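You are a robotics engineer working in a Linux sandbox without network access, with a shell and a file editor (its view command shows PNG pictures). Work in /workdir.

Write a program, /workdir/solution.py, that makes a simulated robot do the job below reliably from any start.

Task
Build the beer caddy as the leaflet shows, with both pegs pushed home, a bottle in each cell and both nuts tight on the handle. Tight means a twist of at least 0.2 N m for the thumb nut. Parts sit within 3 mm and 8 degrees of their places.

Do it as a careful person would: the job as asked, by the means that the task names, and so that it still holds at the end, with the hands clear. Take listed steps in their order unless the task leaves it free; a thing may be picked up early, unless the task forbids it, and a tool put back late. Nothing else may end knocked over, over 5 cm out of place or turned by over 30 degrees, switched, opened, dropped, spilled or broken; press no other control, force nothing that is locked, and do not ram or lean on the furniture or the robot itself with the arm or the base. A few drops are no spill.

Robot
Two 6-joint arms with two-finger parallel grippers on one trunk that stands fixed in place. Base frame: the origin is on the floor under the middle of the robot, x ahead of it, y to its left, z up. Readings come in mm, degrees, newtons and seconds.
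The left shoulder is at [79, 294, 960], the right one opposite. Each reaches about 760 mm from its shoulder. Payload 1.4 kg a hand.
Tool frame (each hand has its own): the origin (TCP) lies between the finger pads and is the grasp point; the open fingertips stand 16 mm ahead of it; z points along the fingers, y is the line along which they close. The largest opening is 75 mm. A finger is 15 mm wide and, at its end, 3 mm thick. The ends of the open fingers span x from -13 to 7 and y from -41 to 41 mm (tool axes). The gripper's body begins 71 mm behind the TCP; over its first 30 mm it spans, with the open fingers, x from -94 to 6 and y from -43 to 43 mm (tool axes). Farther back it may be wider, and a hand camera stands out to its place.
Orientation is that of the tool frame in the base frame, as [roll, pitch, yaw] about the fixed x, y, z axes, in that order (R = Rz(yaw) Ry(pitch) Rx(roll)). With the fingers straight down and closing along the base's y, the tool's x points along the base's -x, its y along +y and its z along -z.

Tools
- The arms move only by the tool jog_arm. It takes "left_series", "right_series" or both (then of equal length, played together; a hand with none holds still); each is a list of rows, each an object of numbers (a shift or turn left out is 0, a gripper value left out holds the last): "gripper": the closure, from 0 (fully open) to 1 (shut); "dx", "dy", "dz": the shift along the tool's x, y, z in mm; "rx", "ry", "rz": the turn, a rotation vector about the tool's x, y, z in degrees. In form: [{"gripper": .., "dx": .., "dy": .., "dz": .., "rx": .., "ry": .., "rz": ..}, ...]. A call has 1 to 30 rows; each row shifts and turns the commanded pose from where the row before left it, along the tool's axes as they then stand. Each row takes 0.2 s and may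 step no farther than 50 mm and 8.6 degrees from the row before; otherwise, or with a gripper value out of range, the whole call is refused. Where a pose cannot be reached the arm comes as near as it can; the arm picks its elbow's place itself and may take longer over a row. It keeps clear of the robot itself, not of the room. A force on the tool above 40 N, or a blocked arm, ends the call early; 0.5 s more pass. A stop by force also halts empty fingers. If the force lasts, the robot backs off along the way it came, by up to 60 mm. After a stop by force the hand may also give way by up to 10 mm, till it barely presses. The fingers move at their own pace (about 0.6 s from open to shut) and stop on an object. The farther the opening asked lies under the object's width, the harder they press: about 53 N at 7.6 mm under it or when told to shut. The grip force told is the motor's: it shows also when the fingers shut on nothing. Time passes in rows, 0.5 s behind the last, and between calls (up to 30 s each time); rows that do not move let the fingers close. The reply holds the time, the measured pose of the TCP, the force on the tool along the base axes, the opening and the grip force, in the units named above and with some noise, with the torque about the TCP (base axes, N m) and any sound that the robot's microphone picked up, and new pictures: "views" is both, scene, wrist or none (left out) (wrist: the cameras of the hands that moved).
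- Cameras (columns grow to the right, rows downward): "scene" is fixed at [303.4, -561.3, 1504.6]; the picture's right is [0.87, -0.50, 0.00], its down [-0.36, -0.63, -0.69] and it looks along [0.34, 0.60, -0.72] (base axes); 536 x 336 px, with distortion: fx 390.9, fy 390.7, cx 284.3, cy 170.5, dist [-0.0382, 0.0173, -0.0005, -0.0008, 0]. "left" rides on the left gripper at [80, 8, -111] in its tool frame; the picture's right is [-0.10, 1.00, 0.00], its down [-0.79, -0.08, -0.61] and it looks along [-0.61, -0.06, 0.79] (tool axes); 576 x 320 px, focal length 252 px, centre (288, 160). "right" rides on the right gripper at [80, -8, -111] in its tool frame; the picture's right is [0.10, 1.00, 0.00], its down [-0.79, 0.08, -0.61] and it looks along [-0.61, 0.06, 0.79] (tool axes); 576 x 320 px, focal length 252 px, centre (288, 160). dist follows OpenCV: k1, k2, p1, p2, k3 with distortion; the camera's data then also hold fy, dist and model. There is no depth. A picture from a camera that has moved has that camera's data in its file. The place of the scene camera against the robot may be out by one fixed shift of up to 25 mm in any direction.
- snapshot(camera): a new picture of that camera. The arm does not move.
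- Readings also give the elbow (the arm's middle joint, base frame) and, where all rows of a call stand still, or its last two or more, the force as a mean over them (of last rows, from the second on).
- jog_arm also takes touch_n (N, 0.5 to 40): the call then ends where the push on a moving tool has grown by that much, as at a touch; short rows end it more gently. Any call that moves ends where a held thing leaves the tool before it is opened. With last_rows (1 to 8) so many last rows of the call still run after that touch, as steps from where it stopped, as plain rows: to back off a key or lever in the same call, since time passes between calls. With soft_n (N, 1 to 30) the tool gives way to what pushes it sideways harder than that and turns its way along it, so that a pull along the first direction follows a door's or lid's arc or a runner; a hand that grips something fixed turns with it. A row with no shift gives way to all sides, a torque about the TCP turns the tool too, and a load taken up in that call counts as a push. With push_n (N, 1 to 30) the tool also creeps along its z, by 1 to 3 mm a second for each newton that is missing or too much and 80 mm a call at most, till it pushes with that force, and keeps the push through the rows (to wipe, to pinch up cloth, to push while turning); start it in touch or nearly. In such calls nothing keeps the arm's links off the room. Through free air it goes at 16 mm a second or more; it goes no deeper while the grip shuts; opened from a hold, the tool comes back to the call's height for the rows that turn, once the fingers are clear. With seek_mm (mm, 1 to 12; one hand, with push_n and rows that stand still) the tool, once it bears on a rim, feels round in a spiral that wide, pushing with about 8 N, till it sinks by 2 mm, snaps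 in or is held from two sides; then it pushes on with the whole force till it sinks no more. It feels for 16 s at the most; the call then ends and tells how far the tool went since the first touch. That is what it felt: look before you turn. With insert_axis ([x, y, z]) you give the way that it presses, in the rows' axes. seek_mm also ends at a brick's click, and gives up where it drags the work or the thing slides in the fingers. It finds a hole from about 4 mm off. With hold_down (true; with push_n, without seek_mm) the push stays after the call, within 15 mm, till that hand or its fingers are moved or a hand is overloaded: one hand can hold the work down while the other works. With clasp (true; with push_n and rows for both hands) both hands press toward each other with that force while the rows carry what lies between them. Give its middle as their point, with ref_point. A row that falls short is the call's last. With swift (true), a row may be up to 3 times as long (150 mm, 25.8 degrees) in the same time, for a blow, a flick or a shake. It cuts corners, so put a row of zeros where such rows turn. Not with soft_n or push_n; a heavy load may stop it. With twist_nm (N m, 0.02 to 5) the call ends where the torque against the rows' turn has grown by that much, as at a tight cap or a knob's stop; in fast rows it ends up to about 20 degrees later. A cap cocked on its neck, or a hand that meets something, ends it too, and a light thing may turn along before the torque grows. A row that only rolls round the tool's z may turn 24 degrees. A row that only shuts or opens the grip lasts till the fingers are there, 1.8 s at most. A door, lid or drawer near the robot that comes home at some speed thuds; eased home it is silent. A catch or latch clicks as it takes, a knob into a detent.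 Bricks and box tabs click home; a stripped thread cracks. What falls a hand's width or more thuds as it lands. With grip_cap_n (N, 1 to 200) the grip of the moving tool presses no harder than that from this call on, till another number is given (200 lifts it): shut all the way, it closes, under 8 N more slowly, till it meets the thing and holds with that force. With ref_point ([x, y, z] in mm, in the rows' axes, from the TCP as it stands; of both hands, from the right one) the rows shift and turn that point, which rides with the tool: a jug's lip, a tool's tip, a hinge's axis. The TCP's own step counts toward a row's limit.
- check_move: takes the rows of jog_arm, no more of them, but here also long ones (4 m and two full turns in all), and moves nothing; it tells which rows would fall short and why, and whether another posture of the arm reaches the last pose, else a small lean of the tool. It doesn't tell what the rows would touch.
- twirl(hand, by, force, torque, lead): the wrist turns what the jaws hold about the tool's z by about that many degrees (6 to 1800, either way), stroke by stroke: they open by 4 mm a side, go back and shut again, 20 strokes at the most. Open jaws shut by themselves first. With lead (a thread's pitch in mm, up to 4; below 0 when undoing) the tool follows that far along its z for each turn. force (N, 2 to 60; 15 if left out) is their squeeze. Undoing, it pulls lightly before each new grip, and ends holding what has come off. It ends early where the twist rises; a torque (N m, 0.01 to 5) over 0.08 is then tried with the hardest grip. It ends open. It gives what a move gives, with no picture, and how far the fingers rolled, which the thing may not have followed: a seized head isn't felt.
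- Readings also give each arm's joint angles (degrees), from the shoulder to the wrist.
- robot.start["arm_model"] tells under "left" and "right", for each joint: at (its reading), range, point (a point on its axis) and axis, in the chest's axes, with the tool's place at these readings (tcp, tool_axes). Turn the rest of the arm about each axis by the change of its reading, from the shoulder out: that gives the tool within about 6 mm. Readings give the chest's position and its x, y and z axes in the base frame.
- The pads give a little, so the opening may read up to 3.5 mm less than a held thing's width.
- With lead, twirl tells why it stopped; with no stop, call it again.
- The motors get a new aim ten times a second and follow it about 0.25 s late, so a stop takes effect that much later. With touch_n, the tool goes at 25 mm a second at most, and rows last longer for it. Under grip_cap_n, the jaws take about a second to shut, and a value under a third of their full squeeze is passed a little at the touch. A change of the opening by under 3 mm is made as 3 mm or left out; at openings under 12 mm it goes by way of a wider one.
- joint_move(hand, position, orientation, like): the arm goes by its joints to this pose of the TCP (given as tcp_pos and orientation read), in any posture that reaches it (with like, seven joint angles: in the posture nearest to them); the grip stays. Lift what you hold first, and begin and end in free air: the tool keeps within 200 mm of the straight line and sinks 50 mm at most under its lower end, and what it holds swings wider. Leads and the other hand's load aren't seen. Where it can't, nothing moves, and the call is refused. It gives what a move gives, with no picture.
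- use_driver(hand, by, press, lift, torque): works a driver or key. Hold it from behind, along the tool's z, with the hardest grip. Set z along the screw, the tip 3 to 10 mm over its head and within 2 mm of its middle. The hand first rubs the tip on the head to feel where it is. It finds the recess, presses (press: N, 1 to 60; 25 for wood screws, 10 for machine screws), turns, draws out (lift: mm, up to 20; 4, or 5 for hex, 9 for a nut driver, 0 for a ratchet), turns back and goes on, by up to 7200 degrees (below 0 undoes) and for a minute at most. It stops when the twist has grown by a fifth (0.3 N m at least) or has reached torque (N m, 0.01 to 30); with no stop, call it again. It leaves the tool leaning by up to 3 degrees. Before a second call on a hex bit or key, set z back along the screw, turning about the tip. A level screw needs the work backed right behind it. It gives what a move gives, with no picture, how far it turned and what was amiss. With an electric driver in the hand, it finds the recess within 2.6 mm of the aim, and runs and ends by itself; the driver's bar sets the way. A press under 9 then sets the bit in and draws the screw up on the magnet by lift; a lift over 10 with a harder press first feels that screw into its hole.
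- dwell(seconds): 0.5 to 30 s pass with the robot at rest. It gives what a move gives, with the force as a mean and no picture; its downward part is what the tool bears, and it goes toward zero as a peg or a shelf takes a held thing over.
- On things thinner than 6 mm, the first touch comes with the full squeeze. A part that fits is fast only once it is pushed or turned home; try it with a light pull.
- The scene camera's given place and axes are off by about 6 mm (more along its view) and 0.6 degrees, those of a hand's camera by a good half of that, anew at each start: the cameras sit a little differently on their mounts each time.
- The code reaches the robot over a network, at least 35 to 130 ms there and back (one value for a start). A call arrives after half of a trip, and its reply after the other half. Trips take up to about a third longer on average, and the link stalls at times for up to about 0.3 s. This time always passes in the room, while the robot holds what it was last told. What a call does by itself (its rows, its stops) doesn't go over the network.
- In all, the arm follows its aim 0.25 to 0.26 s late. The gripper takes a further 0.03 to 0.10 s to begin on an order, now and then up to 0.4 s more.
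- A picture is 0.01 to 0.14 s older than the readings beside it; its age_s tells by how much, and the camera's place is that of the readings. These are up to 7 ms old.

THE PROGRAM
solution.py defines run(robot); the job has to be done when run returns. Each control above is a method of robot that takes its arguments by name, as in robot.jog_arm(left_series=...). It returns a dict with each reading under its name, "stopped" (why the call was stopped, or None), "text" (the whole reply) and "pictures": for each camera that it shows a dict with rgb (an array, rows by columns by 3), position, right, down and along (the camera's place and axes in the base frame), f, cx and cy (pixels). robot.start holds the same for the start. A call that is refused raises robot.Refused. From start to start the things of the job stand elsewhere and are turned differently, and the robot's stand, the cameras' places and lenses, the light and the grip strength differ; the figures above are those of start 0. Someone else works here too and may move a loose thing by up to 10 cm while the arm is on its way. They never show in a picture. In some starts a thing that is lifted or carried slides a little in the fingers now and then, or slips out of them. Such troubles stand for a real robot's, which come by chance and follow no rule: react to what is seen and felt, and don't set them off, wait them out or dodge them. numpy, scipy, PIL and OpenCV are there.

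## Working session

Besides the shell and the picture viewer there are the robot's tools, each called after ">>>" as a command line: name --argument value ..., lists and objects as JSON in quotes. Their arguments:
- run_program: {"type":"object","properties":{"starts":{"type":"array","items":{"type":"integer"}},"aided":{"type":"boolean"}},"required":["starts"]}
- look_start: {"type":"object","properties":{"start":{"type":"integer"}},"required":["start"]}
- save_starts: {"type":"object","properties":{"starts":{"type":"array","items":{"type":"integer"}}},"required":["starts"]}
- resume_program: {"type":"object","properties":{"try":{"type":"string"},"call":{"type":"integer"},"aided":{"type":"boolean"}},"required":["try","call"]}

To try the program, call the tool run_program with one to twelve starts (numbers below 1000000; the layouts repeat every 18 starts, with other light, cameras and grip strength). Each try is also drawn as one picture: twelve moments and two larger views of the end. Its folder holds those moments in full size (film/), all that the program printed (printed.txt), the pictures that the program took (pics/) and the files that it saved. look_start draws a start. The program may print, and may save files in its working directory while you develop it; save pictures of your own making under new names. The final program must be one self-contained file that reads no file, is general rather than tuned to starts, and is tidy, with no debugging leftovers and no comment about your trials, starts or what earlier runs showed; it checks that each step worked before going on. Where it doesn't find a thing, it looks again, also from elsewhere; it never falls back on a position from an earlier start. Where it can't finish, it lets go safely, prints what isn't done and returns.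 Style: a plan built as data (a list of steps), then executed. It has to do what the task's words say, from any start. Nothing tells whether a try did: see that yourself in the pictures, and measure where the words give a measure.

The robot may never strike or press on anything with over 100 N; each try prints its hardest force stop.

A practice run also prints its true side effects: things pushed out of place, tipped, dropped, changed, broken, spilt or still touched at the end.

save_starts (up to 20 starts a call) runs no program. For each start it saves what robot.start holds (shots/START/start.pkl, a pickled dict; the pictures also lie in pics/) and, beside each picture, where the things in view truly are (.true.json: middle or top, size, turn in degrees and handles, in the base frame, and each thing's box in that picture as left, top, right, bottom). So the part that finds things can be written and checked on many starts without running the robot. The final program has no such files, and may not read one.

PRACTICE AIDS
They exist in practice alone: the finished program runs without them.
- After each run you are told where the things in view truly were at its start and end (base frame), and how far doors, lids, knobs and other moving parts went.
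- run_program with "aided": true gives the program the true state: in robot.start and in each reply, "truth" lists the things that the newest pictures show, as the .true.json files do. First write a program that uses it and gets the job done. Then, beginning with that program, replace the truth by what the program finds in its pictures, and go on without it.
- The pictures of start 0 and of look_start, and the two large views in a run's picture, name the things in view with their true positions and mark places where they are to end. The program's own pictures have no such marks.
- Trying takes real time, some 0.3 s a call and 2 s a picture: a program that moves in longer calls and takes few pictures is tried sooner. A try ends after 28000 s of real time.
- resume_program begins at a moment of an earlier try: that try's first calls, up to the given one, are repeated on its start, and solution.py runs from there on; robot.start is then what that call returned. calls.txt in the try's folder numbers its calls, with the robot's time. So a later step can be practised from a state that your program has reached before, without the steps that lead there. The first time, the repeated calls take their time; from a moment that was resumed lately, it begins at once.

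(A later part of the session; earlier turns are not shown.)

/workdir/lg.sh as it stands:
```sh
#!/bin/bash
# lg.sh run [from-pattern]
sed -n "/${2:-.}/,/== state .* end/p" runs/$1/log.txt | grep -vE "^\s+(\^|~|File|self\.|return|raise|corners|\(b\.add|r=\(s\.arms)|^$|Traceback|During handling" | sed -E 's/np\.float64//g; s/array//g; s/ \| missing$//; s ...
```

```bash
cd /workdir && W=200 ./lg.sh 018_start0 | grep -v "^ look.*s$"
```

```text
[86 171s] grasp ('left', 'peg', ([501., -86., 749.]), (3.2))
[86 171s] rest right
 NOTE 88 taken 
 look 88 right 0.1s bottle:0.59/16
 move 89 left rows 27 err [-0.4 -5. 1.6] [-0.6 -0.6 -0.1] F [-0.6 0. 1.3] w 35.5
 NOTE 90 taken 
 look 90 left 0.1s divide:0.50/17 peg:0.72/43
 NOTE 92 taken 
 look 92 left 0.1s peg:0.71/50
 move 95 left rows 6 err [-1.3 1. -7.5] [ 0.7 0.5 -0.2] F [ 0.8 -2.2 -0.2] w 20.8
 NOTE 96 taken 
 look 96 left 0.1s peg:0.74/49
[96 190s] set_down (([610., 200., 749.]), -51)
 NOTE 100 taken 
 look 100 left 0.1s peg:0.68/50
 NOTE 105 taken 
 look 105 left 0.1s peg:0.62/45
[105 213s] grasp ('right', 'peg', ([351., -47., 749.]), (2.2))
 move 106 right rows 15 err [-3.7 -3.3 -0.4] [-0.3 1. 0.1] F [ 0. -1.3 0.9] w 35.0
 NOTE 107 taken 
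 look 107 right 0.1s peg:0.74/50
 NOTE 109 taken 
 look 109 right 0.1s peg:0.67/52 peg:0.54/6
 NOTE 113 taken 
 look 113 right 0.2s peg:0.54/55 peg:0.37/4
[113 225s] fit ('right', 'peg')
[113 225s] rest left
 move 114 left rows 28 err [5.6 0.3 0.1] [ 0.1 -1.2 0.2] F [ 1.1 -0.2 0.2] w 35.8
 NOTE 115 taken 
 look 115 left 0.3s board :0.59/33 floor:0.47/33 peg:0.57/9 bottle:0.51/15
 before watch togo 58.5 off [0. 2. 1.6] turn [-0.1 -0. -0.2] sd [1.94 1.57 2.02 1.08 1.88 0.36]
 NOTE 117 taken 
 look 117 right 0.1s peg:0.70/55
 after watch togo 59.1 off [0. 2.8 1.8] turn [ 2. -0.1 0. ] sd [0.22 0.22 0.32 0.38 0.64 0.23]
 NOTE 119 taken 
 look 119 right 0.1s peg:0.69/53
 NOTE 121 taken 
 look 121 right 0.1s peg:0.70/54
 lead_in [1 1 1] togo 40.6 off [ 0. -0.2 -0.3] turn [0.1 0.2 0.1] sd [0.24 0.24 0.3 0.27 0.41 0.21]
 press 124 rows 4 goal 36.6 f 0.5 -> togo 36.0 off [ 0. -1.1 0.6] turn [-0.1 0.1 0.1] F [0.5 1. 0.1]
 press 125 rows 5 goal 28.0 f 0.5 -> togo 30.1 off [ 0. -0.6 -0.4] turn [ 0. 0.2 -0.2] F [-1. -1.6 -0.9]
 press 126 rows 5 goal 22.0 f 0.5 -> togo 22.3 off [ 0. -0.7 -0.5] turn [ 0. 0.2 -0.2] F [-0.4 -1.6 0.2]
[126 247s] leave ('right', 'peg')
 NOTE 129 taken 
 look 129 left 0.1s board :0.59/33 floor:0.47/33 divide:0.59/7
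 NOTE 130 taken 
 look 130 right 0.1s peg:0.69/37 bottle:0.55/12
 left at togo 23.5 off [ 0. 0.4 -1.2] turn [-1.4 -2.4 -0.6] sd [0.22 0.17 0.36 0.52 0.58 0.27]
== state 130 t=250.2 seat 2
[130 250s] grasp ('left', 'peg', ([611., 200., 749.]), (2.4))
[130 250s] rest right
 move 131 right rows 19 err [3.2 0.9 1.7] [-0.3 -0.5 0.2] F [0.3 0.6 1.3] w 35.8
 NOTE 132 taken 
 look 132 right 0.1s 
 move 133 left rows 17 err [-4.1 -0. -1. ] [ 0. 0.5 -0.3] F [-2.2 0.7 1.2] w 35.8
 NOTE 134 taken 
 look 134 left 0.1s peg:0.77/48
 NOTE 136 taken 
 look 136 left 0.1s forked:0.35/16 peg:0.76/51
 NOTE 141 taken 
 look 141 left 0.1s forked:0.36/15 peg:0.77/49
[141 268s] fit ('left', 'peg')
 before watch togo 56.1 off [ 0. -2. 1.8] turn [ 0. -0.2 0.1] sd [2.09 1.59 2.08 1.09 1.86 0.4 ]
 NOTE 144 taken 
 look 144 left 0.1s slat r:0.52/16 floor:0.58/61 peg:0.46/49
 after watch togo 55.9 off [ 0. -3.5 3.3] turn [ 0.8 0. -0.4] sd [0.39 0.17 0.37 0.49 0.71 0.28]
 NOTE 146 taken 
 look 146 left 0.2s slat r:0.53/17 floor:0.42/57 peg:0.47/48
 NOTE 148 taken 
 look 148 left 0.2s slat r:0.46/18 slat:0.41/22 floor:0.40/53 peg:0.47/47
 NOTE 150 the left forearm leant on something, up to 4 N 
 NOTE 151 the left forearm leant on something, up to 4 N 
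 lead_in [1 1 1] togo 40.4 off [ 0. -2.9 1.6] turn [-0.6 0.2 0.4] sd [0.41 0.28 0.39 0.37 0.45 0.26]
 NOTE 152 the left forearm leant on something, up to 5 N 
 press 152 rows 4 goal 36.4 f 0.5 -> togo 34.4 off [ 0. -2.6 2.6] turn [-0.5 0.4 0.2] F [-0.5 3.3 0.6]
 NOTE 153 the left forearm leant on something, up to 6 N 
 press 153 rows 5 goal 26.4 f 0.5 -> togo 24.8 off [ 0. -3.6 3.4] turn [-0.7 0.3 -0.1] F [-2.2 3.1 0.9]
 NOTE 154 the left forearm leant on something, up to 6 N 
 press 154 rows 3 goal 22.0 f 0.5 -> togo 19.9 off [ 0. -3.5 3.8] turn [-0.4 0.3 0. ] F [-0.1 3. 0.9]
[154 291s] leave ('left', 'peg')
 NOTE 155 the left forearm leant on something, up to 5 N 
 NOTE 157 taken 
 look 157 left 0.4s slat r:0.50/33 forked:0.45/8 end bo:0.11/66 end bo:0.08/53 floor:0.08/65 peg:0.37/39
 NOTE 158 taken 
 look 158 right 0.2s 
 left at togo 22.0 off [ 0. -0. 0.] turn [ 0. 0. -0.] sd [0.92 1.58 0.5 0.7 0.7 0.3 ]
== state 158 t=294.2 seat 3
 move 159 left rows 26 err [-3.2 -1.5 -1.3] [ 0.2 1.1 -0.2] F [ 0. -0.7 0.7] w 0.0
 NOTE 160 taken 
 look 160 left 0.3s floor:0.46/20 peg:0.08/12
 NOTE 162 taken 
 look 162 left 0.2s slat r:0.30/24 floor:0.52/27 peg:0.03/11
 NOTE 164 taken 
 look 164 left 0.2s slat r:0.31/22 floor:0.47/28 peg:0.03/10
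 NOTE 166 taken 
 look 166 right 0.1s 
 move 167 right rows 7 err [ 2.8 -0.1 2.7] [ 0. -0.5 -0.3] F [-1. -1.1 1.2] w 0.0
 NOTE 168 taken 
 look 168 right 0.1s 
 NOTE 170 taken 
 look 170 right 0.1s 
 peg left 279.8 1.0 [-2.34 0.24 -0.72] [-0.11 0.33 -0.43] [ 0.8 0.6 -1.2] [0.01, 0.06, -0.05]
 peg right 279.8 1.0 [ 2.01 -4.2 -3.88] [ 0.11 0.01 -0.06] [ 2. 1.1 -0.3] [0.01, 0.03, 0.01]
 peg left 269.6 1.0 [-2.1 1.36 0.9 ] [-0.22 -0.25 -0.69] [ 0.3 0.8 -0.3] [0.0, 0.02, -0.02]
 peg right 269.6 1.0 [-1.1 -5.04 -2.56] [-0.11 0.89 0. ] [ 1.1 -0.5 -1.3] [0.05, -0.01, -0.01]
 peg left 262.1 1.0 [1.28 0.64 2.26] [-0.56 -1.09 -0.51] [-0.5 0.2 1. ] [-0.01, 0.01, -0.03]
 peg right 262.1 1.0 [ 1.66 -6.07 -1.85] [-0.35 0.38 -0.27] [ 2.2 -1.8 -1.1] [0.0, -0.02, 0.01]
 peg left 253.7 1.0 [-1.74 1.88 1. ] [-0.61 -0.35 -0.6 ] [-0.4 -0.7 0.7] [-0.01, -0.03, 0.01]
 peg right 253.7 1.0 [ 1.71 -3.1 0.04] [-0.1 -0.01 -0.14] [1.9 1.1 0.3] [0.0, -0.01, 0.01]
 peg left 242.3 1.0 [0.84 1.87 2.53] [-0.62 -0.97 -0.7 ] [0.1 0.4 0.3] [-0.01, 0.01, -0.01]
 peg right 242.3 1.0 [ 1.86 -4.57 -0.48] [ 0.1 0.39 -0.2 ] [ 1.6 -0.4 0.4] [-0.04, -0.03, 0.0]
 peg left 228.5 1.0 [-1.85 3.31 1.46] [-0.71 -0.75 -0.74] [ 0.3 -0.4 0.7] [0.0, -0.04, -0.01]
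 peg right 228.5 1.0 [-0.02 -2.74 -0.67] [0.21 0.5 0.41] [ 1. -0.2 -0.8] [-0.02, 0.0, -0.01]
 peg left 222.2 1.0 [-1.77 0.5 1.76] [-0.82 -0.17 -0.77] [-0.2 1.4 0.2] [-0.03, 0.01, -0.03]
 peg right 222.2 1.0 [ 1.7 -4.55 -0.51] [ 0.15 0.29 -0.01] [ 1.1 -0.1 -1.3] [0.01, 0.06, 0.02]
 peg left 217.5 1.0 [ 0.73 -0.45 2.55] [-0.44 -0.82 -0.63] [-0.9 0.6 0.7] [-0.01, 0.06, -0.03]
 peg right 217.5 1.0 [ 3.16 -5.97 -1.14] [-0.21 0.07 -0.4 ] [ 2.9 -2.3 -1.1] [-0.02, 0.0, 0.01]
 peg left 216.2 4.0 [-0.79 -1.2 0.98] [-0.46 -0.45 -0.82] [-1.5 0.7 0.8] [0.0, 0.02, -0.01]
 peg right 216.2 4.0 [ 3.41 -5.65 -1.29] [-0.38 -0.14 -0.55] [ 2.8 -2.1 -1.4] [0.0, 0.02, 0.02]
 peg left 204.2 4.0 [ 2.56 -0.61 4.81] [-0.98 -2.07 -1.03] [-1.7 2.9 -1.5] [-0.01, 0.0, -0.02]
 peg right 204.2 4.0 [ 3.29 -7.24 -0.32] [ 0. 0.08 -0.17] [ 3. -3.9 -0.9] [-0.08, 0.03, -0.01]
 peg left 201.7 4.0 [-1.05 -1.77 0.96] [-0.42 -0.31 -0.51] [-2.4 4.7 2.4] [-0.01, -0.07, -0.01]
 peg right 201.7 4.0 [ 3.23 -6.16 -0.83] [-0.44 -0.04 -0.78] [ 4.3 -4.9 -0.9] [-0.05, 0.01, 0.02]
 peg left 201.7 7.0 [-1.03 -1.65 0.83] [-0.45 -0.1 -0.45] [-3.8 3.7 1.6] [0.01, -0.1, -0.05]
 peg right 201.7 7.0 [ 3.03 -6.16 -1.24] [-0.44 0.06 -0.78] [ 1.7 -5.3 0.7] [-0.06, 0.0, -0.02]
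 peg left 200.3 10.0 [-0.49 -1.24 0.82] [-0.52 0. -0.41] [-6. 7.7 2.6] [0.0, -0.12, -0.02]
 peg right 200.3 10.0 [ 2.9 -6.16 -0.66] [-0.35 0.06 -0.56] [ 3.8 -7.7 -0.2] [-0.08, -0.04, 0.0]
 peg left 198.6 13.0 [-0.54 -0.71 1.07] [-0.54 -0.16 -0.35] [-4.1 10. 0.1] [-0.04, -0.01, -0.02]
 peg right 198.6 13.0 [ 2.33 -5.97 -0.58] [-0.26 0.16 -0.44] [ 5.7 -11.2 -0.8] [-0.12, -0.05, -0.02]
 peg left 197.4 16.0 [-0.65 -0.4 1.17] [-0.65 -0.16 -0.34] [-9. 14.4 2.8] [-0.07, -0.11, -0.04]
 peg right 197.4 16.0 [ 1.92 -5.85 -0.18] [-0.25 0.16 -0.44] [ 7. -13.2 1.5] [-0.16, -0.08, 0.0]
 peg left 195.1 16.0 [-0.82 0.39 1.29] [-0.7 0.05 -0.08] [-8.9 19.6 5.8] [-0.07, -0.01, -0.03]
 peg right 195.1 16.0 [ 1.32 -5.33 -0.49] [-0.16 0.37 -0.42] [ 8.9 -16.3 2.5] [-0.17, -0.05, -0.01]
 peg left 195.3 19.0 [-0.48 0.28 1.22] [-0.75 0.11 0.14] [-11.8 19.9 7.8] [-0.11, -0.07, -0.02]
 peg right 195.3 19.0 [ 1.96 -5.24 -0.17] [-0.25 0.26 -0.54] [ 9.1 -17.5 1.7] [-0.14, -0.04, 0.01]
 peg left 193.8 22.0 [-0.59 0.74 1.35] [-0.76 -0.05 0.09] [-13. 21.3 3. ] [-0.11, -0.07, -0.03]
 peg right 193.8 22.0 [ 1.25 -5.17 -0.39] [-0.15 0.37 -0.42] [ 9.5 -19.8 3.1] [-0.25, -0.1, -0.03]
 peg left 192.4 25.0 [-0.65 0.93 1.54] [-0.76 -0.21 -0.15] [-15.6 24.1 5.6] [-0.07, -0.1, -0.03]
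 peg right 192.4 25.0 [ 1.09 -5.06 0. ] [-0.06 0.47 -0.4 ] [ 11.4 -23.2 3.3] [-0.21, -0.04, -0.01]
 peg left 190.9 28.0 [-0.62 1.27 1.74] [-0.84 -0.11 -0.11] [-17. 27.4 5.7] [-0.03, -0.12, -0.02]
 peg right 190.9 28.0 [ 0.87 -4.89 -0.01] [ 0.04 0.58 -0.37] [ 11.6 -25.1 4. ] [-0.23, -0.14, -0.05]
 STOP 190 stopped in row 3 (right hand): the arm was blocked; the commanded pose is now the measured one
 NOTE 190 stops so far 1
 arms.send(aims)
 before=dict(s.world.joints); out=_send(s,aims,opening,**o)
<run_path>.Stopped: an arm was stopped: stopped in row 3 (right hand): the arm was blocked; the commanded pose is now the measured one
== state 190 t=341.2 end
slat rack [431.2 313. 740.1] -0.9 0.1
slat [379.2 313.4 744. ] -90.9 0.2
slat [431.3 312.7 744. ] -91.0 0.3
forked divider [483.3 312.2 744.2] -90.8 0.2
board rack [614.5 328.4 740.6] -0.7 0.2
end board [436.9 30.2 744.3] 119.4 0.2
end board [371.6 145.6 744.3] -60.5 0.1
floor [404.2 88. 740. ] 119.3 0.1
bottle [ 784.6 -218.6 740. ] 4.4 0.0
bottle [ 621.6 -140.8 740. ] 3.4 0.0
bottle [ 622.5 -230.5 740. ] 3.6 0.0
handle [491.6 455.7 739.9] 12.1 0.0
peg [456.1 -5.2 752.3] 118.8 4.8
peg [352.6 180. 754.1] -60.7 0.1
nut [ 380. -158.8 740. ] 3.7 0.0
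divider stand [ 427.3 -213.3 740. ] -0.6 0.0
notched divider [ 427.2 -213.3 743.8] -0.9 0.5
nut [664.6 -70.5 740. ] 0.3 0.0
bottle [702. 161.9 739.9] 0.6 0.0
```

```bash
cd /workdir && ls && wc -l src/*.py dev/*.py && cat build.py && cat src/p1_geometry.py src/p2_shapes.py
```

```text
__pycache__
an1.py
base0.py
build.py
cal1.pkl
cal1.py
cal2.pkl
cal2.py
cal3.py
cal_shapes.py
core.py
crop.py
dev
g1.py
g2.py
g3.py
g4.py
g5.py
g6.py
g7.py
k1.py
k2.py
k3.py
k4.py
k5.py
k6.py
k7.py
kin0.py
lay.py
lg.sh
m2.py
m3.py
mock.py
mont.py
pics
res.sh
runs
sh.py
shots
solution.py
src
start0
t1.py
t2.py
t3.py
t4.py
t5.py
t6.py
t7.py
t8.py
t9.py
tr.py
up.py
v
   188 src/p1_geometry.py
   204 src/p2_shapes.py
   211 src/p3_sight.py
   236 src/p4_world.py
   227 src/p5_finding.py
   269 src/p6_planning.py
   142 src/p7_motion.py
   235 src/p8_handling.py
   222 src/p9_bench.py
   172 src/pa_fitting.py
    79 src/pb_finishing.py
     3 dev/cfg.py
     7 dev/e1.py
     8 dev/e2.py
     7 dev/e3.py
     7 dev/e4.py
    18 dev/e5.py
    35 dev/fine.py
   102 dev/log.py
  2372 total
import glob,sys
src=''.join(open(f).read() for f in sorted(glob.glob('/workdir/src/p*.py')))
open('/workdir/core.py','w').write(src)
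if len(sys.argv)>1:
    if sys.argv[1]=='final': open('/workdir/solution.py','w').write(src)
    else: open('/workdir/solution.py','w').write(src+'\n\n'+''.join(open('/workdir/dev/'+a+'.py').read()+'\n' for a in sys.argv[1:]))
import functools
import itertools
import re
from collections import namedtuple

import cv2
import numpy as np
from scipy.spatial import ConvexHull
from scipy.spatial.transform import Rotation

HANDS = ("left", "right")
BENCH_Z = 740.0
UP = np.array([0.0, 0.0, 1.0])


class Trouble(Exception):
    """A step did not work out; the message tells what was seen or felt."""


class NoWay(Trouble):
    """An arm can't get to a pose without touching something."""


class Stopped(Trouble):
    """The robot ended a move by itself."""


# ---------------------------------------------------------------- geometry (mm and degrees)

def rot(axis, degrees):
    c, s = np.cos(np.radians(degrees)), np.sin(np.radians(degrees))
    if axis == "x":
        return np.array([[1, 0, 0], [0, c, -s], [0, s, c]])
    if axis == "y":
        return np.array([[c, 0, s], [0, 1, 0], [-s, 0, c]])
    return np.array([[c, -s, 0], [s, c, 0], [0, 0, 1]])


def frame(position=(0, 0, 0), rotation=None):
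    pose = np.eye(4)
    pose[:3, 3] = position
    if rotation is not None:
        pose[:3, :3] = rotation
    return pose


def flat(x, y, z, yaw=0.0):
    return frame((x, y, z), rot("z", yaw))


def inv(pose):
    return frame(-pose[:3, :3].T @ pose[:3, 3], pose[:3, :3].T)


def apply(pose, points):
    return np.asarray(points, float) @ pose[:3, :3].T + pose[:3, 3]


def shifted(pose, offset):
    return frame(pose[:3, 3] + offset, pose[:3, :3])


def raised(pose, mm):
    return shifted(pose, mm * UP)


def backed(tool, mm=50.0):
    return tool @ frame((0, 0, -mm))


def from_rotvec(degrees):
    return cv2.Rodrigues(np.radians(np.asarray(degrees, float)))[0]


def to_rotvec(rotation):
    return Rotation.from_matrix(rotation).as_rotvec(degrees=True)


def difference(a, b):
    """Shift and turn, along the base's axes, that lead from pose a to pose b."""
    return b[:3, 3] - a[:3, 3], to_rotvec(b[:3, :3] @ a[:3, :3].T)


def between(a, b, share):
    shift, turn = difference(a, b)
    return frame(a[:3, 3] + share * shift, from_rotvec(share * turn) @ a[:3, :3])


def turned_about(pose, point, turn):
    rotation = from_rotvec(turn)
    return frame(point + rotation @ (pose[:3, 3] - point), rotation @ pose[:3, :3])


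def yaw_of(pose):
    return np.degrees(np.arctan2(pose[1, 0], pose[0, 0]))


def tilt_of(pose):
    return np.degrees(np.arccos(np.clip(pose[2, 2], -1, 1)))


def wrap(degrees, period=360.0):
    return (degrees + period / 2) % period - period / 2


def norm(vector):
    return float(np.linalg.norm(vector))


def unit(vectors):
    return vectors / np.maximum(np.linalg.norm(vectors, axis=-1, keepdims=True), 1e-9)


def pointing(yaw=0.0, pitch=0.0, roll=0.0):
    """Tool axes with the fingers down, then swung forward by pitch and turned by yaw."""
    return rot("z", yaw) @ rot("y", -pitch) @ rot("x", roll) @ np.diag([-1.0, 1.0, -1.0])


# ---------------------------------------------------------------- the arms' kinematics

JOINT_LOW = np.array([-148.0, -88.0, 2.0, -88.0, 2.0, -118.0])
JOINT_HIGH = np.array([173.0, 118.0, 161.0, 88.0, 178.0, 118.0])
FLANGE_TO_TOOL = np.array([[0.0, 0.0, 1.0], [0.0, 1.0, 0.0], [-1.0, 0.0, 0.0]])
WRIST_TO_TCP = np.array([166.3, 0.0, -44.0])
UPPER_ARM, FOREARM, WRIST_LINK = 264.0, np.array([245.0, 0.0, 60.0]), 74.0


def side_of(hand):
    return 1.0 if hand == "left" else -1.0


def other(hand):
    return HANDS[hand == "left"]


def arm_base(hand):
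    return np.array([60.0, 300.0 * side_of(hand), 960.0])


def chain(hand, q):
    """The tool's pose, and each joint's place and axis, at the joint angles q."""
    s = side_of(hand)
    r1 = rot("z", -s * q[0])
    r2 = r1 @ rot("y", q[1])
    r3 = r2 @ rot("y", q[2] - 90)
    r4 = r3 @ rot("y", q[3])
    r5 = r4 @ rot("z", s * (q[4] - 90))
    r6 = r5 @ rot("x", -s * q[5])
    base = arm_base(hand)
    shoulder = base + 20 * r1[:, 0]
    elbow = shoulder + UPPER_ARM * r2[:, 2]
    bend = elbow + r3 @ FOREARM
    wrist = bend + WRIST_LINK * r4[:, 0]
    tool = frame(wrist + r6 @ WRIST_TO_TCP, r6 @ FLANGE_TO_TOOL)
    places = np.array([base, shoulder, elbow, bend, wrist, wrist])
    axes = np.array([-s * UP, r1[:, 1], r1[:, 1], r1[:, 1], s * r4[:, 2], -s * r5[:, 0]])
    return tool, places, axes


def tool_at(hand, q):
    return chain(hand, q)[0]


def joints_for(hand, tool):
    """Joint angles for a pose of the tool; beyond the reach, those of the straight arm."""
    s = side_of(hand)
    flange = tool[:3, :3] @ FLANGE_TO_TOOL.T
    wrist = tool[:3, 3] - flange @ WRIST_TO_TCP - arm_base(hand)
    swing = np.degrees(np.arctan2(wrist[1], wrist[0]))
    local = rot("z", -swing) @ flange
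    side = np.degrees(np.arcsin(np.clip(local[1, 0], -1, 1)))
    dip = np.arctan2(-local[2, 0], local[0, 0])
    rest = (rot("y", np.degrees(dip)) @ rot("z", side)).T @ local
    roll = np.degrees(np.arctan2(rest[2, 1], rest[1, 1]))
    out = np.hypot(wrist[0], wrist[1]) - 20 - WRIST_LINK * np.cos(dip)
    up = wrist[2] + WRIST_LINK * np.sin(dip)
    a, b, d = UPPER_ARM, norm(FOREARM), max(np.hypot(out, up), 20.0)
    lean = np.arctan2(out, up) - np.arccos(np.clip((a * a + d * d - b * b) / (2 * a * d), -1, 1))
    elbow = np.arccos(np.clip((d * d - a * a - b * b) / (2 * a * b), -1, 1)) + np.arctan2(60, 245)
    q2, q3 = np.degrees(lean), np.degrees(elbow)
    return np.array([-s * swing, q2, q3, np.degrees(dip) - q2 - q3 + 90, 90 + s * side, -s * roll])


def joint_room(q):
    """Degrees that are left to the nearest joint stop or to a straight elbow."""
    room = np.minimum(q - JOINT_LOW, JOINT_HIGH - q)
    room[2] = min(room[2], (q[2] - 24.0) / 2)
    return room.min()


# ---------------------------------------------------------------- shapes of the things

# Materials, with how warm (log red/blue) and how green (log green/red) each one looks.
GREY, PALE, BROWN, GREEN, BRASS, STEEL, GLASS, HOLE, ROBOT, UNKNOWN = range(10)
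HUES = np.array([[0, 0], [0.7, -0.2], [1.0, -0.5], [-0.3, 0.6], [1.4, -0.3],
                 [0, 0], [0.2, -0.1], [0.7, -0.2], [0, 0], [0, 0]], float)

Solid = namedtuple("Solid", "corners normals offsets material")


def solid(corners, material):
    corners = np.asarray(corners, float)
    planes = ConvexHull(corners).equations
    planes = planes[np.unique(np.round(planes, 3) + 0.0, axis=0, return_index=True)[1]]
    return Solid(corners, planes[:, :3], -planes[:, 3], material)


def lift(outline, axis, level):
    """Points in space for an outline that is drawn across the given axis."""
    return np.insert(np.asarray(outline, float), axis, level, axis=1)


def ring(radius, count=12, centre=(0, 0)):
    angles = np.arange(count) * 2 * np.pi / count
    return np.array(centre) + radius * np.c_[np.cos(angles), np.sin(angles)]


def rectangle(a0, a1, b0, b1):
    return [(a0, b0), (a1, b0), (a1, b1), (a0, b1)]


class Shape:
    """A thing as convex solids, with the straight edges and round outlines a camera may see."""

    def __init__(self, spacing=5.0):
        self.spacing = spacing
        self.solids, self.lines, self.rounds = [], [], []

    def outline(self, points):
        self.lines += list(zip(points, np.roll(points, -1, axis=0)))

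    def prism(self, outline, axis, low, high, material, edges=True):
        bottom, top = lift(outline, axis, low), lift(outline, axis, high)
        self.solids.append(solid(np.vstack([bottom, top]), material))
        if edges:
            self.outline(bottom)
            self.outline(top)
            self.lines += list(zip(bottom, top))
        return self

    def box(self, x, y, z, material, edges=True):
        return self.prism(rectangle(*x, *y), 2, *z, material, edges)

    def hole(self, outline, axis, level):
        """The dark mouth of a hole or slot in a face."""
        self.prism(outline, axis, level - 0.03, level + 0.03, HOLE, edges=False)
        self.outline(lift(outline, axis, level))
        return self

    def turned(self, profile, axis, material, rims=()):
        """A round piece from (level, radius) pairs; rims are the indices of its sharp circles."""
        for (z0, r0), (z1, r1) in zip(profile, profile[1:]):
            ends = [lift(ring(r0), axis, z0), lift(ring(r1), axis, z1)]
            self.solids.append(solid(np.vstack(ends), material))
            self.rounds.append((axis, z0, r0, z1, r1))
        for level, radius in (profile[i] for i in rims):
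            self.outline(lift(ring(radius * 1.005, 20), axis, level))
        return self

    def inside(self, points):
        hit = np.zeros(points.shape[:-1], bool)
        for piece in self.solids:
            hit |= (points @ piece.normals.T <= piece.offsets).all(-1)
        return hit

    def finish(self):
        """Spreads points along the edges, leaving out seams between the solids."""
        self.corners = np.vstack([piece.corners for piece in self.solids])
        points, tangents, labels = [np.zeros((0, 3))], [np.zeros((0, 3))], [np.zeros(0, int)]
        for label, (a, b) in enumerate(self.lines):
            count = max(1, round(norm(b - a) / self.spacing))
            points.append(a + np.outer((np.arange(count) + 0.5) / count, b - a))
            tangents.append(np.tile(unit(b - a), (count, 1)))
            labels.append(np.full(count, label))
        points, tangents, labels = np.vstack(points), np.vstack(tangents), np.concatenate(labels)
        across = unit(np.cross(tangents, [0.31, 0.53, 0.79]))
        around = ring(0.4, 16) @ np.stack([across, np.cross(tangents, across)], axis=1)
        filled = self.inside(points[:, None] + around).sum(1)
        mouths = np.zeros(len(points), bool)
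        for piece in self.solids:
            if piece.material == HOLE:
                mouths |= (points @ piece.normals.T <= piece.offsets + 0.1).all(1)
        keep = mouths | ((filled != 8) & (filled < 15))
        self.points, self.tangents, self.labels = points[keep], tangents[keep], labels[keep]
        return self

    def edge_points(self, eye):
        """Edge points, their directions and their edges' numbers, as seen from a point."""
        points, tangents, labels = [self.points], [self.tangents], [self.labels]
        for number, (axis, z0, r0, z1, r1) in enumerate(self.rounds):
            seen, slope = np.delete(eye, axis), (r1 - r0) / (z1 - z0)
            cosine = (r0 + slope * (eye[axis] - z0)) / max(norm(seen), 1e-6)
            if abs(cosine) >= 1:
                continue
            count = max(1, round((z1 - z0) / self.spacing))
            for way in (0, 1):
                angle = np.arctan2(seen[1], seen[0]) + (2 * way - 1) * np.arccos(cosine)
                out = np.array([[np.cos(angle), np.sin(angle)]])
                a, b = lift(r0 * out, axis, z0)[0], lift(r1 * out, axis, z1)[0]
                points.append(a + np.outer((np.arange(count) + 0.5) / count, b - a))
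                tangents.append(np.tile(unit(b - a), (count, 1)))
                labels.append(np.full(count, len(self.lines) + 2 * number + way))
        return np.vstack(points), np.vstack(tangents), np.concatenate(labels)


def span(size, middle=0.0):
    return middle - size / 2, middle + size / 2


def floor_shape():
    shape = Shape().box(span(184), span(160), (0, 24), PALE)
    for end in (-1, 1):
        shape.hole(rectangle(*span(12.8, 66 * end), *span(80.8)), 2, 24)
        shape.hole(ring(4.25, 12, (0, 14)), 0, 92 * end)
    return shape.hole(rectangle(*span(6.8), *span(120.4)), 2, 24)


def board_shape():
    shape = Shape().box(span(12), span(80), (0, 20), PALE).box((-6, 1), span(156), (20, 104), PALE)
    for across in ((-78, -69.2), (-60, 60), (69.2, 78)):
        shape.box((1, 6), across, (20, 104), PALE)
    shape.prism([(-52, 104), (52, 104), (15, 205), (-15, 205)], 0, -6, 6, PALE)
    return shape.turned([(205, 3), (237, 3)], 2, STEEL)


def divider_shape(whole, cut):
    shape = Shape().box(span(119), span(6), whole, BROWN)
    return shape.box((-59.5, -3.5), span(6), cut, BROWN).box((3.5, 59.5), span(6), cut, BROWN)


def handle_shape():
    shape = Shape().box(span(168), span(26), (0, 16), BROWN)
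    return shape.hole(ring(3.7, 12, (-66, 0)), 2, 16).hole(ring(3.7, 12, (66, 0)), 2, 16)


def bottle_shape():
    shape = Shape().turned([(0, 27), (40, 27)], 2, GLASS, [1]).turned([(40, 27), (80, 27)], 2, UNKNOWN, [1])
    shape.turned([(80, 27), (100, 27), (120, 19.3), (140, 11.7), (158, 11.7)], 2, GLASS)
    return shape.turned([(158, 15), (168, 15)], 2, BRASS, [0, 1])


FINGER_TIP = np.array([(5.5, .1, 15.7), (5.5, 2.9, 15.7), (-5.4, .1, 15.7), (-5.4, 2, 15.7), (-17.3, .1, 2.6)])


def finger_shape(way):
    """A finger, with its pad in the plane y = 0; way tells on which side of it the finger lies."""
    shape, mirror = Shape(4), np.array([1, way, 1])
    tip = FINGER_TIP * mirror
    knee = np.array([(6.1, 7.4, -11.7), (6.1, 1.6, -11.7), (-29.1, .6, -11.7), (-29.1, 5, -11.7)]) * mirror
    root = np.array([(7.4, 22.7, -52), (7.4, 4, -52), (-46.4, 1.8, -31), (-71, 4, -52), (-71, 20, -52)]) * mirror
    shape.solids += [solid(np.vstack([tip, knee]), ROBOT), solid(np.vstack([knee, root]), ROBOT)]
    shape.lines += [(tip[1], knee[0]), (knee[0], root[0]), (tip[0], tip[1]), (tip[0], tip[2]),
                    (tip[2], tip[4]), (tip[4], knee[2]), (knee[2], root[2])]
    return shape.box((-92, 7.5), sorted((4 * way, 24 * way)), (-70, -52), ROBOT, edges=False)


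def hand_shape(side):
    shape = Shape().box((-94, 7), span(90), (-101, -70), ROBOT, edges=False)
    shape.box((-20, 7), sorted((0, 45 * side)), (-76, -62), ROBOT, edges=False)
    return shape.box((-74, -14), span(60), (-195, -101), ROBOT, edges=False)


def camera_shape(side):
    shape = Shape().box((74, 104), span(30, 8 * side), (-136, -106), ROBOT, edges=False)
    return shape.box((-14, 74), span(14, 4 * side), (-128, -112), ROBOT, edges=False)


SHAPES = {name: shape.finish() for name, shape in {
    "floor": floor_shape(),
    "end board": board_shape(),
    "peg": Shape(3).box((-30, -8.5), span(18), span(18), BROWN).turned(
        [(-8.5, 3.9), (26, 3.9), (30, 2.4)], 0, BROWN, [2]),
    "slat": Shape().box(span(129), span(8), (0, 72), GREEN),
    "notched divider": divider_shape((0, 40), (40, 72)),
    "forked divider": divider_shape((32, 64), (0, 32)),
    "bottle": bottle_shape(),
    "handle": handle_shape(),
    "nut": Shape(3).turned([(0, 12.5), (14, 12.5)], 2, BRASS, [0, 1]).hole(ring(3.5), 2, 14),
    "board rack": Shape().box(span(104), span(100), (0, 23.6), PALE),
    "slat rack": Shape().box(span(124), span(146), (0, 13.8), PALE),
    "divider stand": Shape().box(span(133.5), span(27.5), (0, 13.8), PALE),
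    "finger +": finger_shape(1), "finger -": finger_shape(-1),
    "left hand": hand_shape(1), "right hand": hand_shape(-1),
    "left camera": camera_shape(1), "right camera": camera_shape(-1),
    "link": Shape().box(span(310), span(70), span(70), ROBOT, edges=False),
    "wrist": Shape().box(span(140), span(70), span(80), ROBOT, edges=False),
}.items()}


def gripper_bodies(hand, opening):
    return [(SHAPES["finger +"], frame((0, opening / 2, 0))), (SHAPES["finger -"], frame((0, -opening / 2, 0))),
            (SHAPES[hand + " hand"], frame()), (SHAPES[hand + " camera"], frame())]
```

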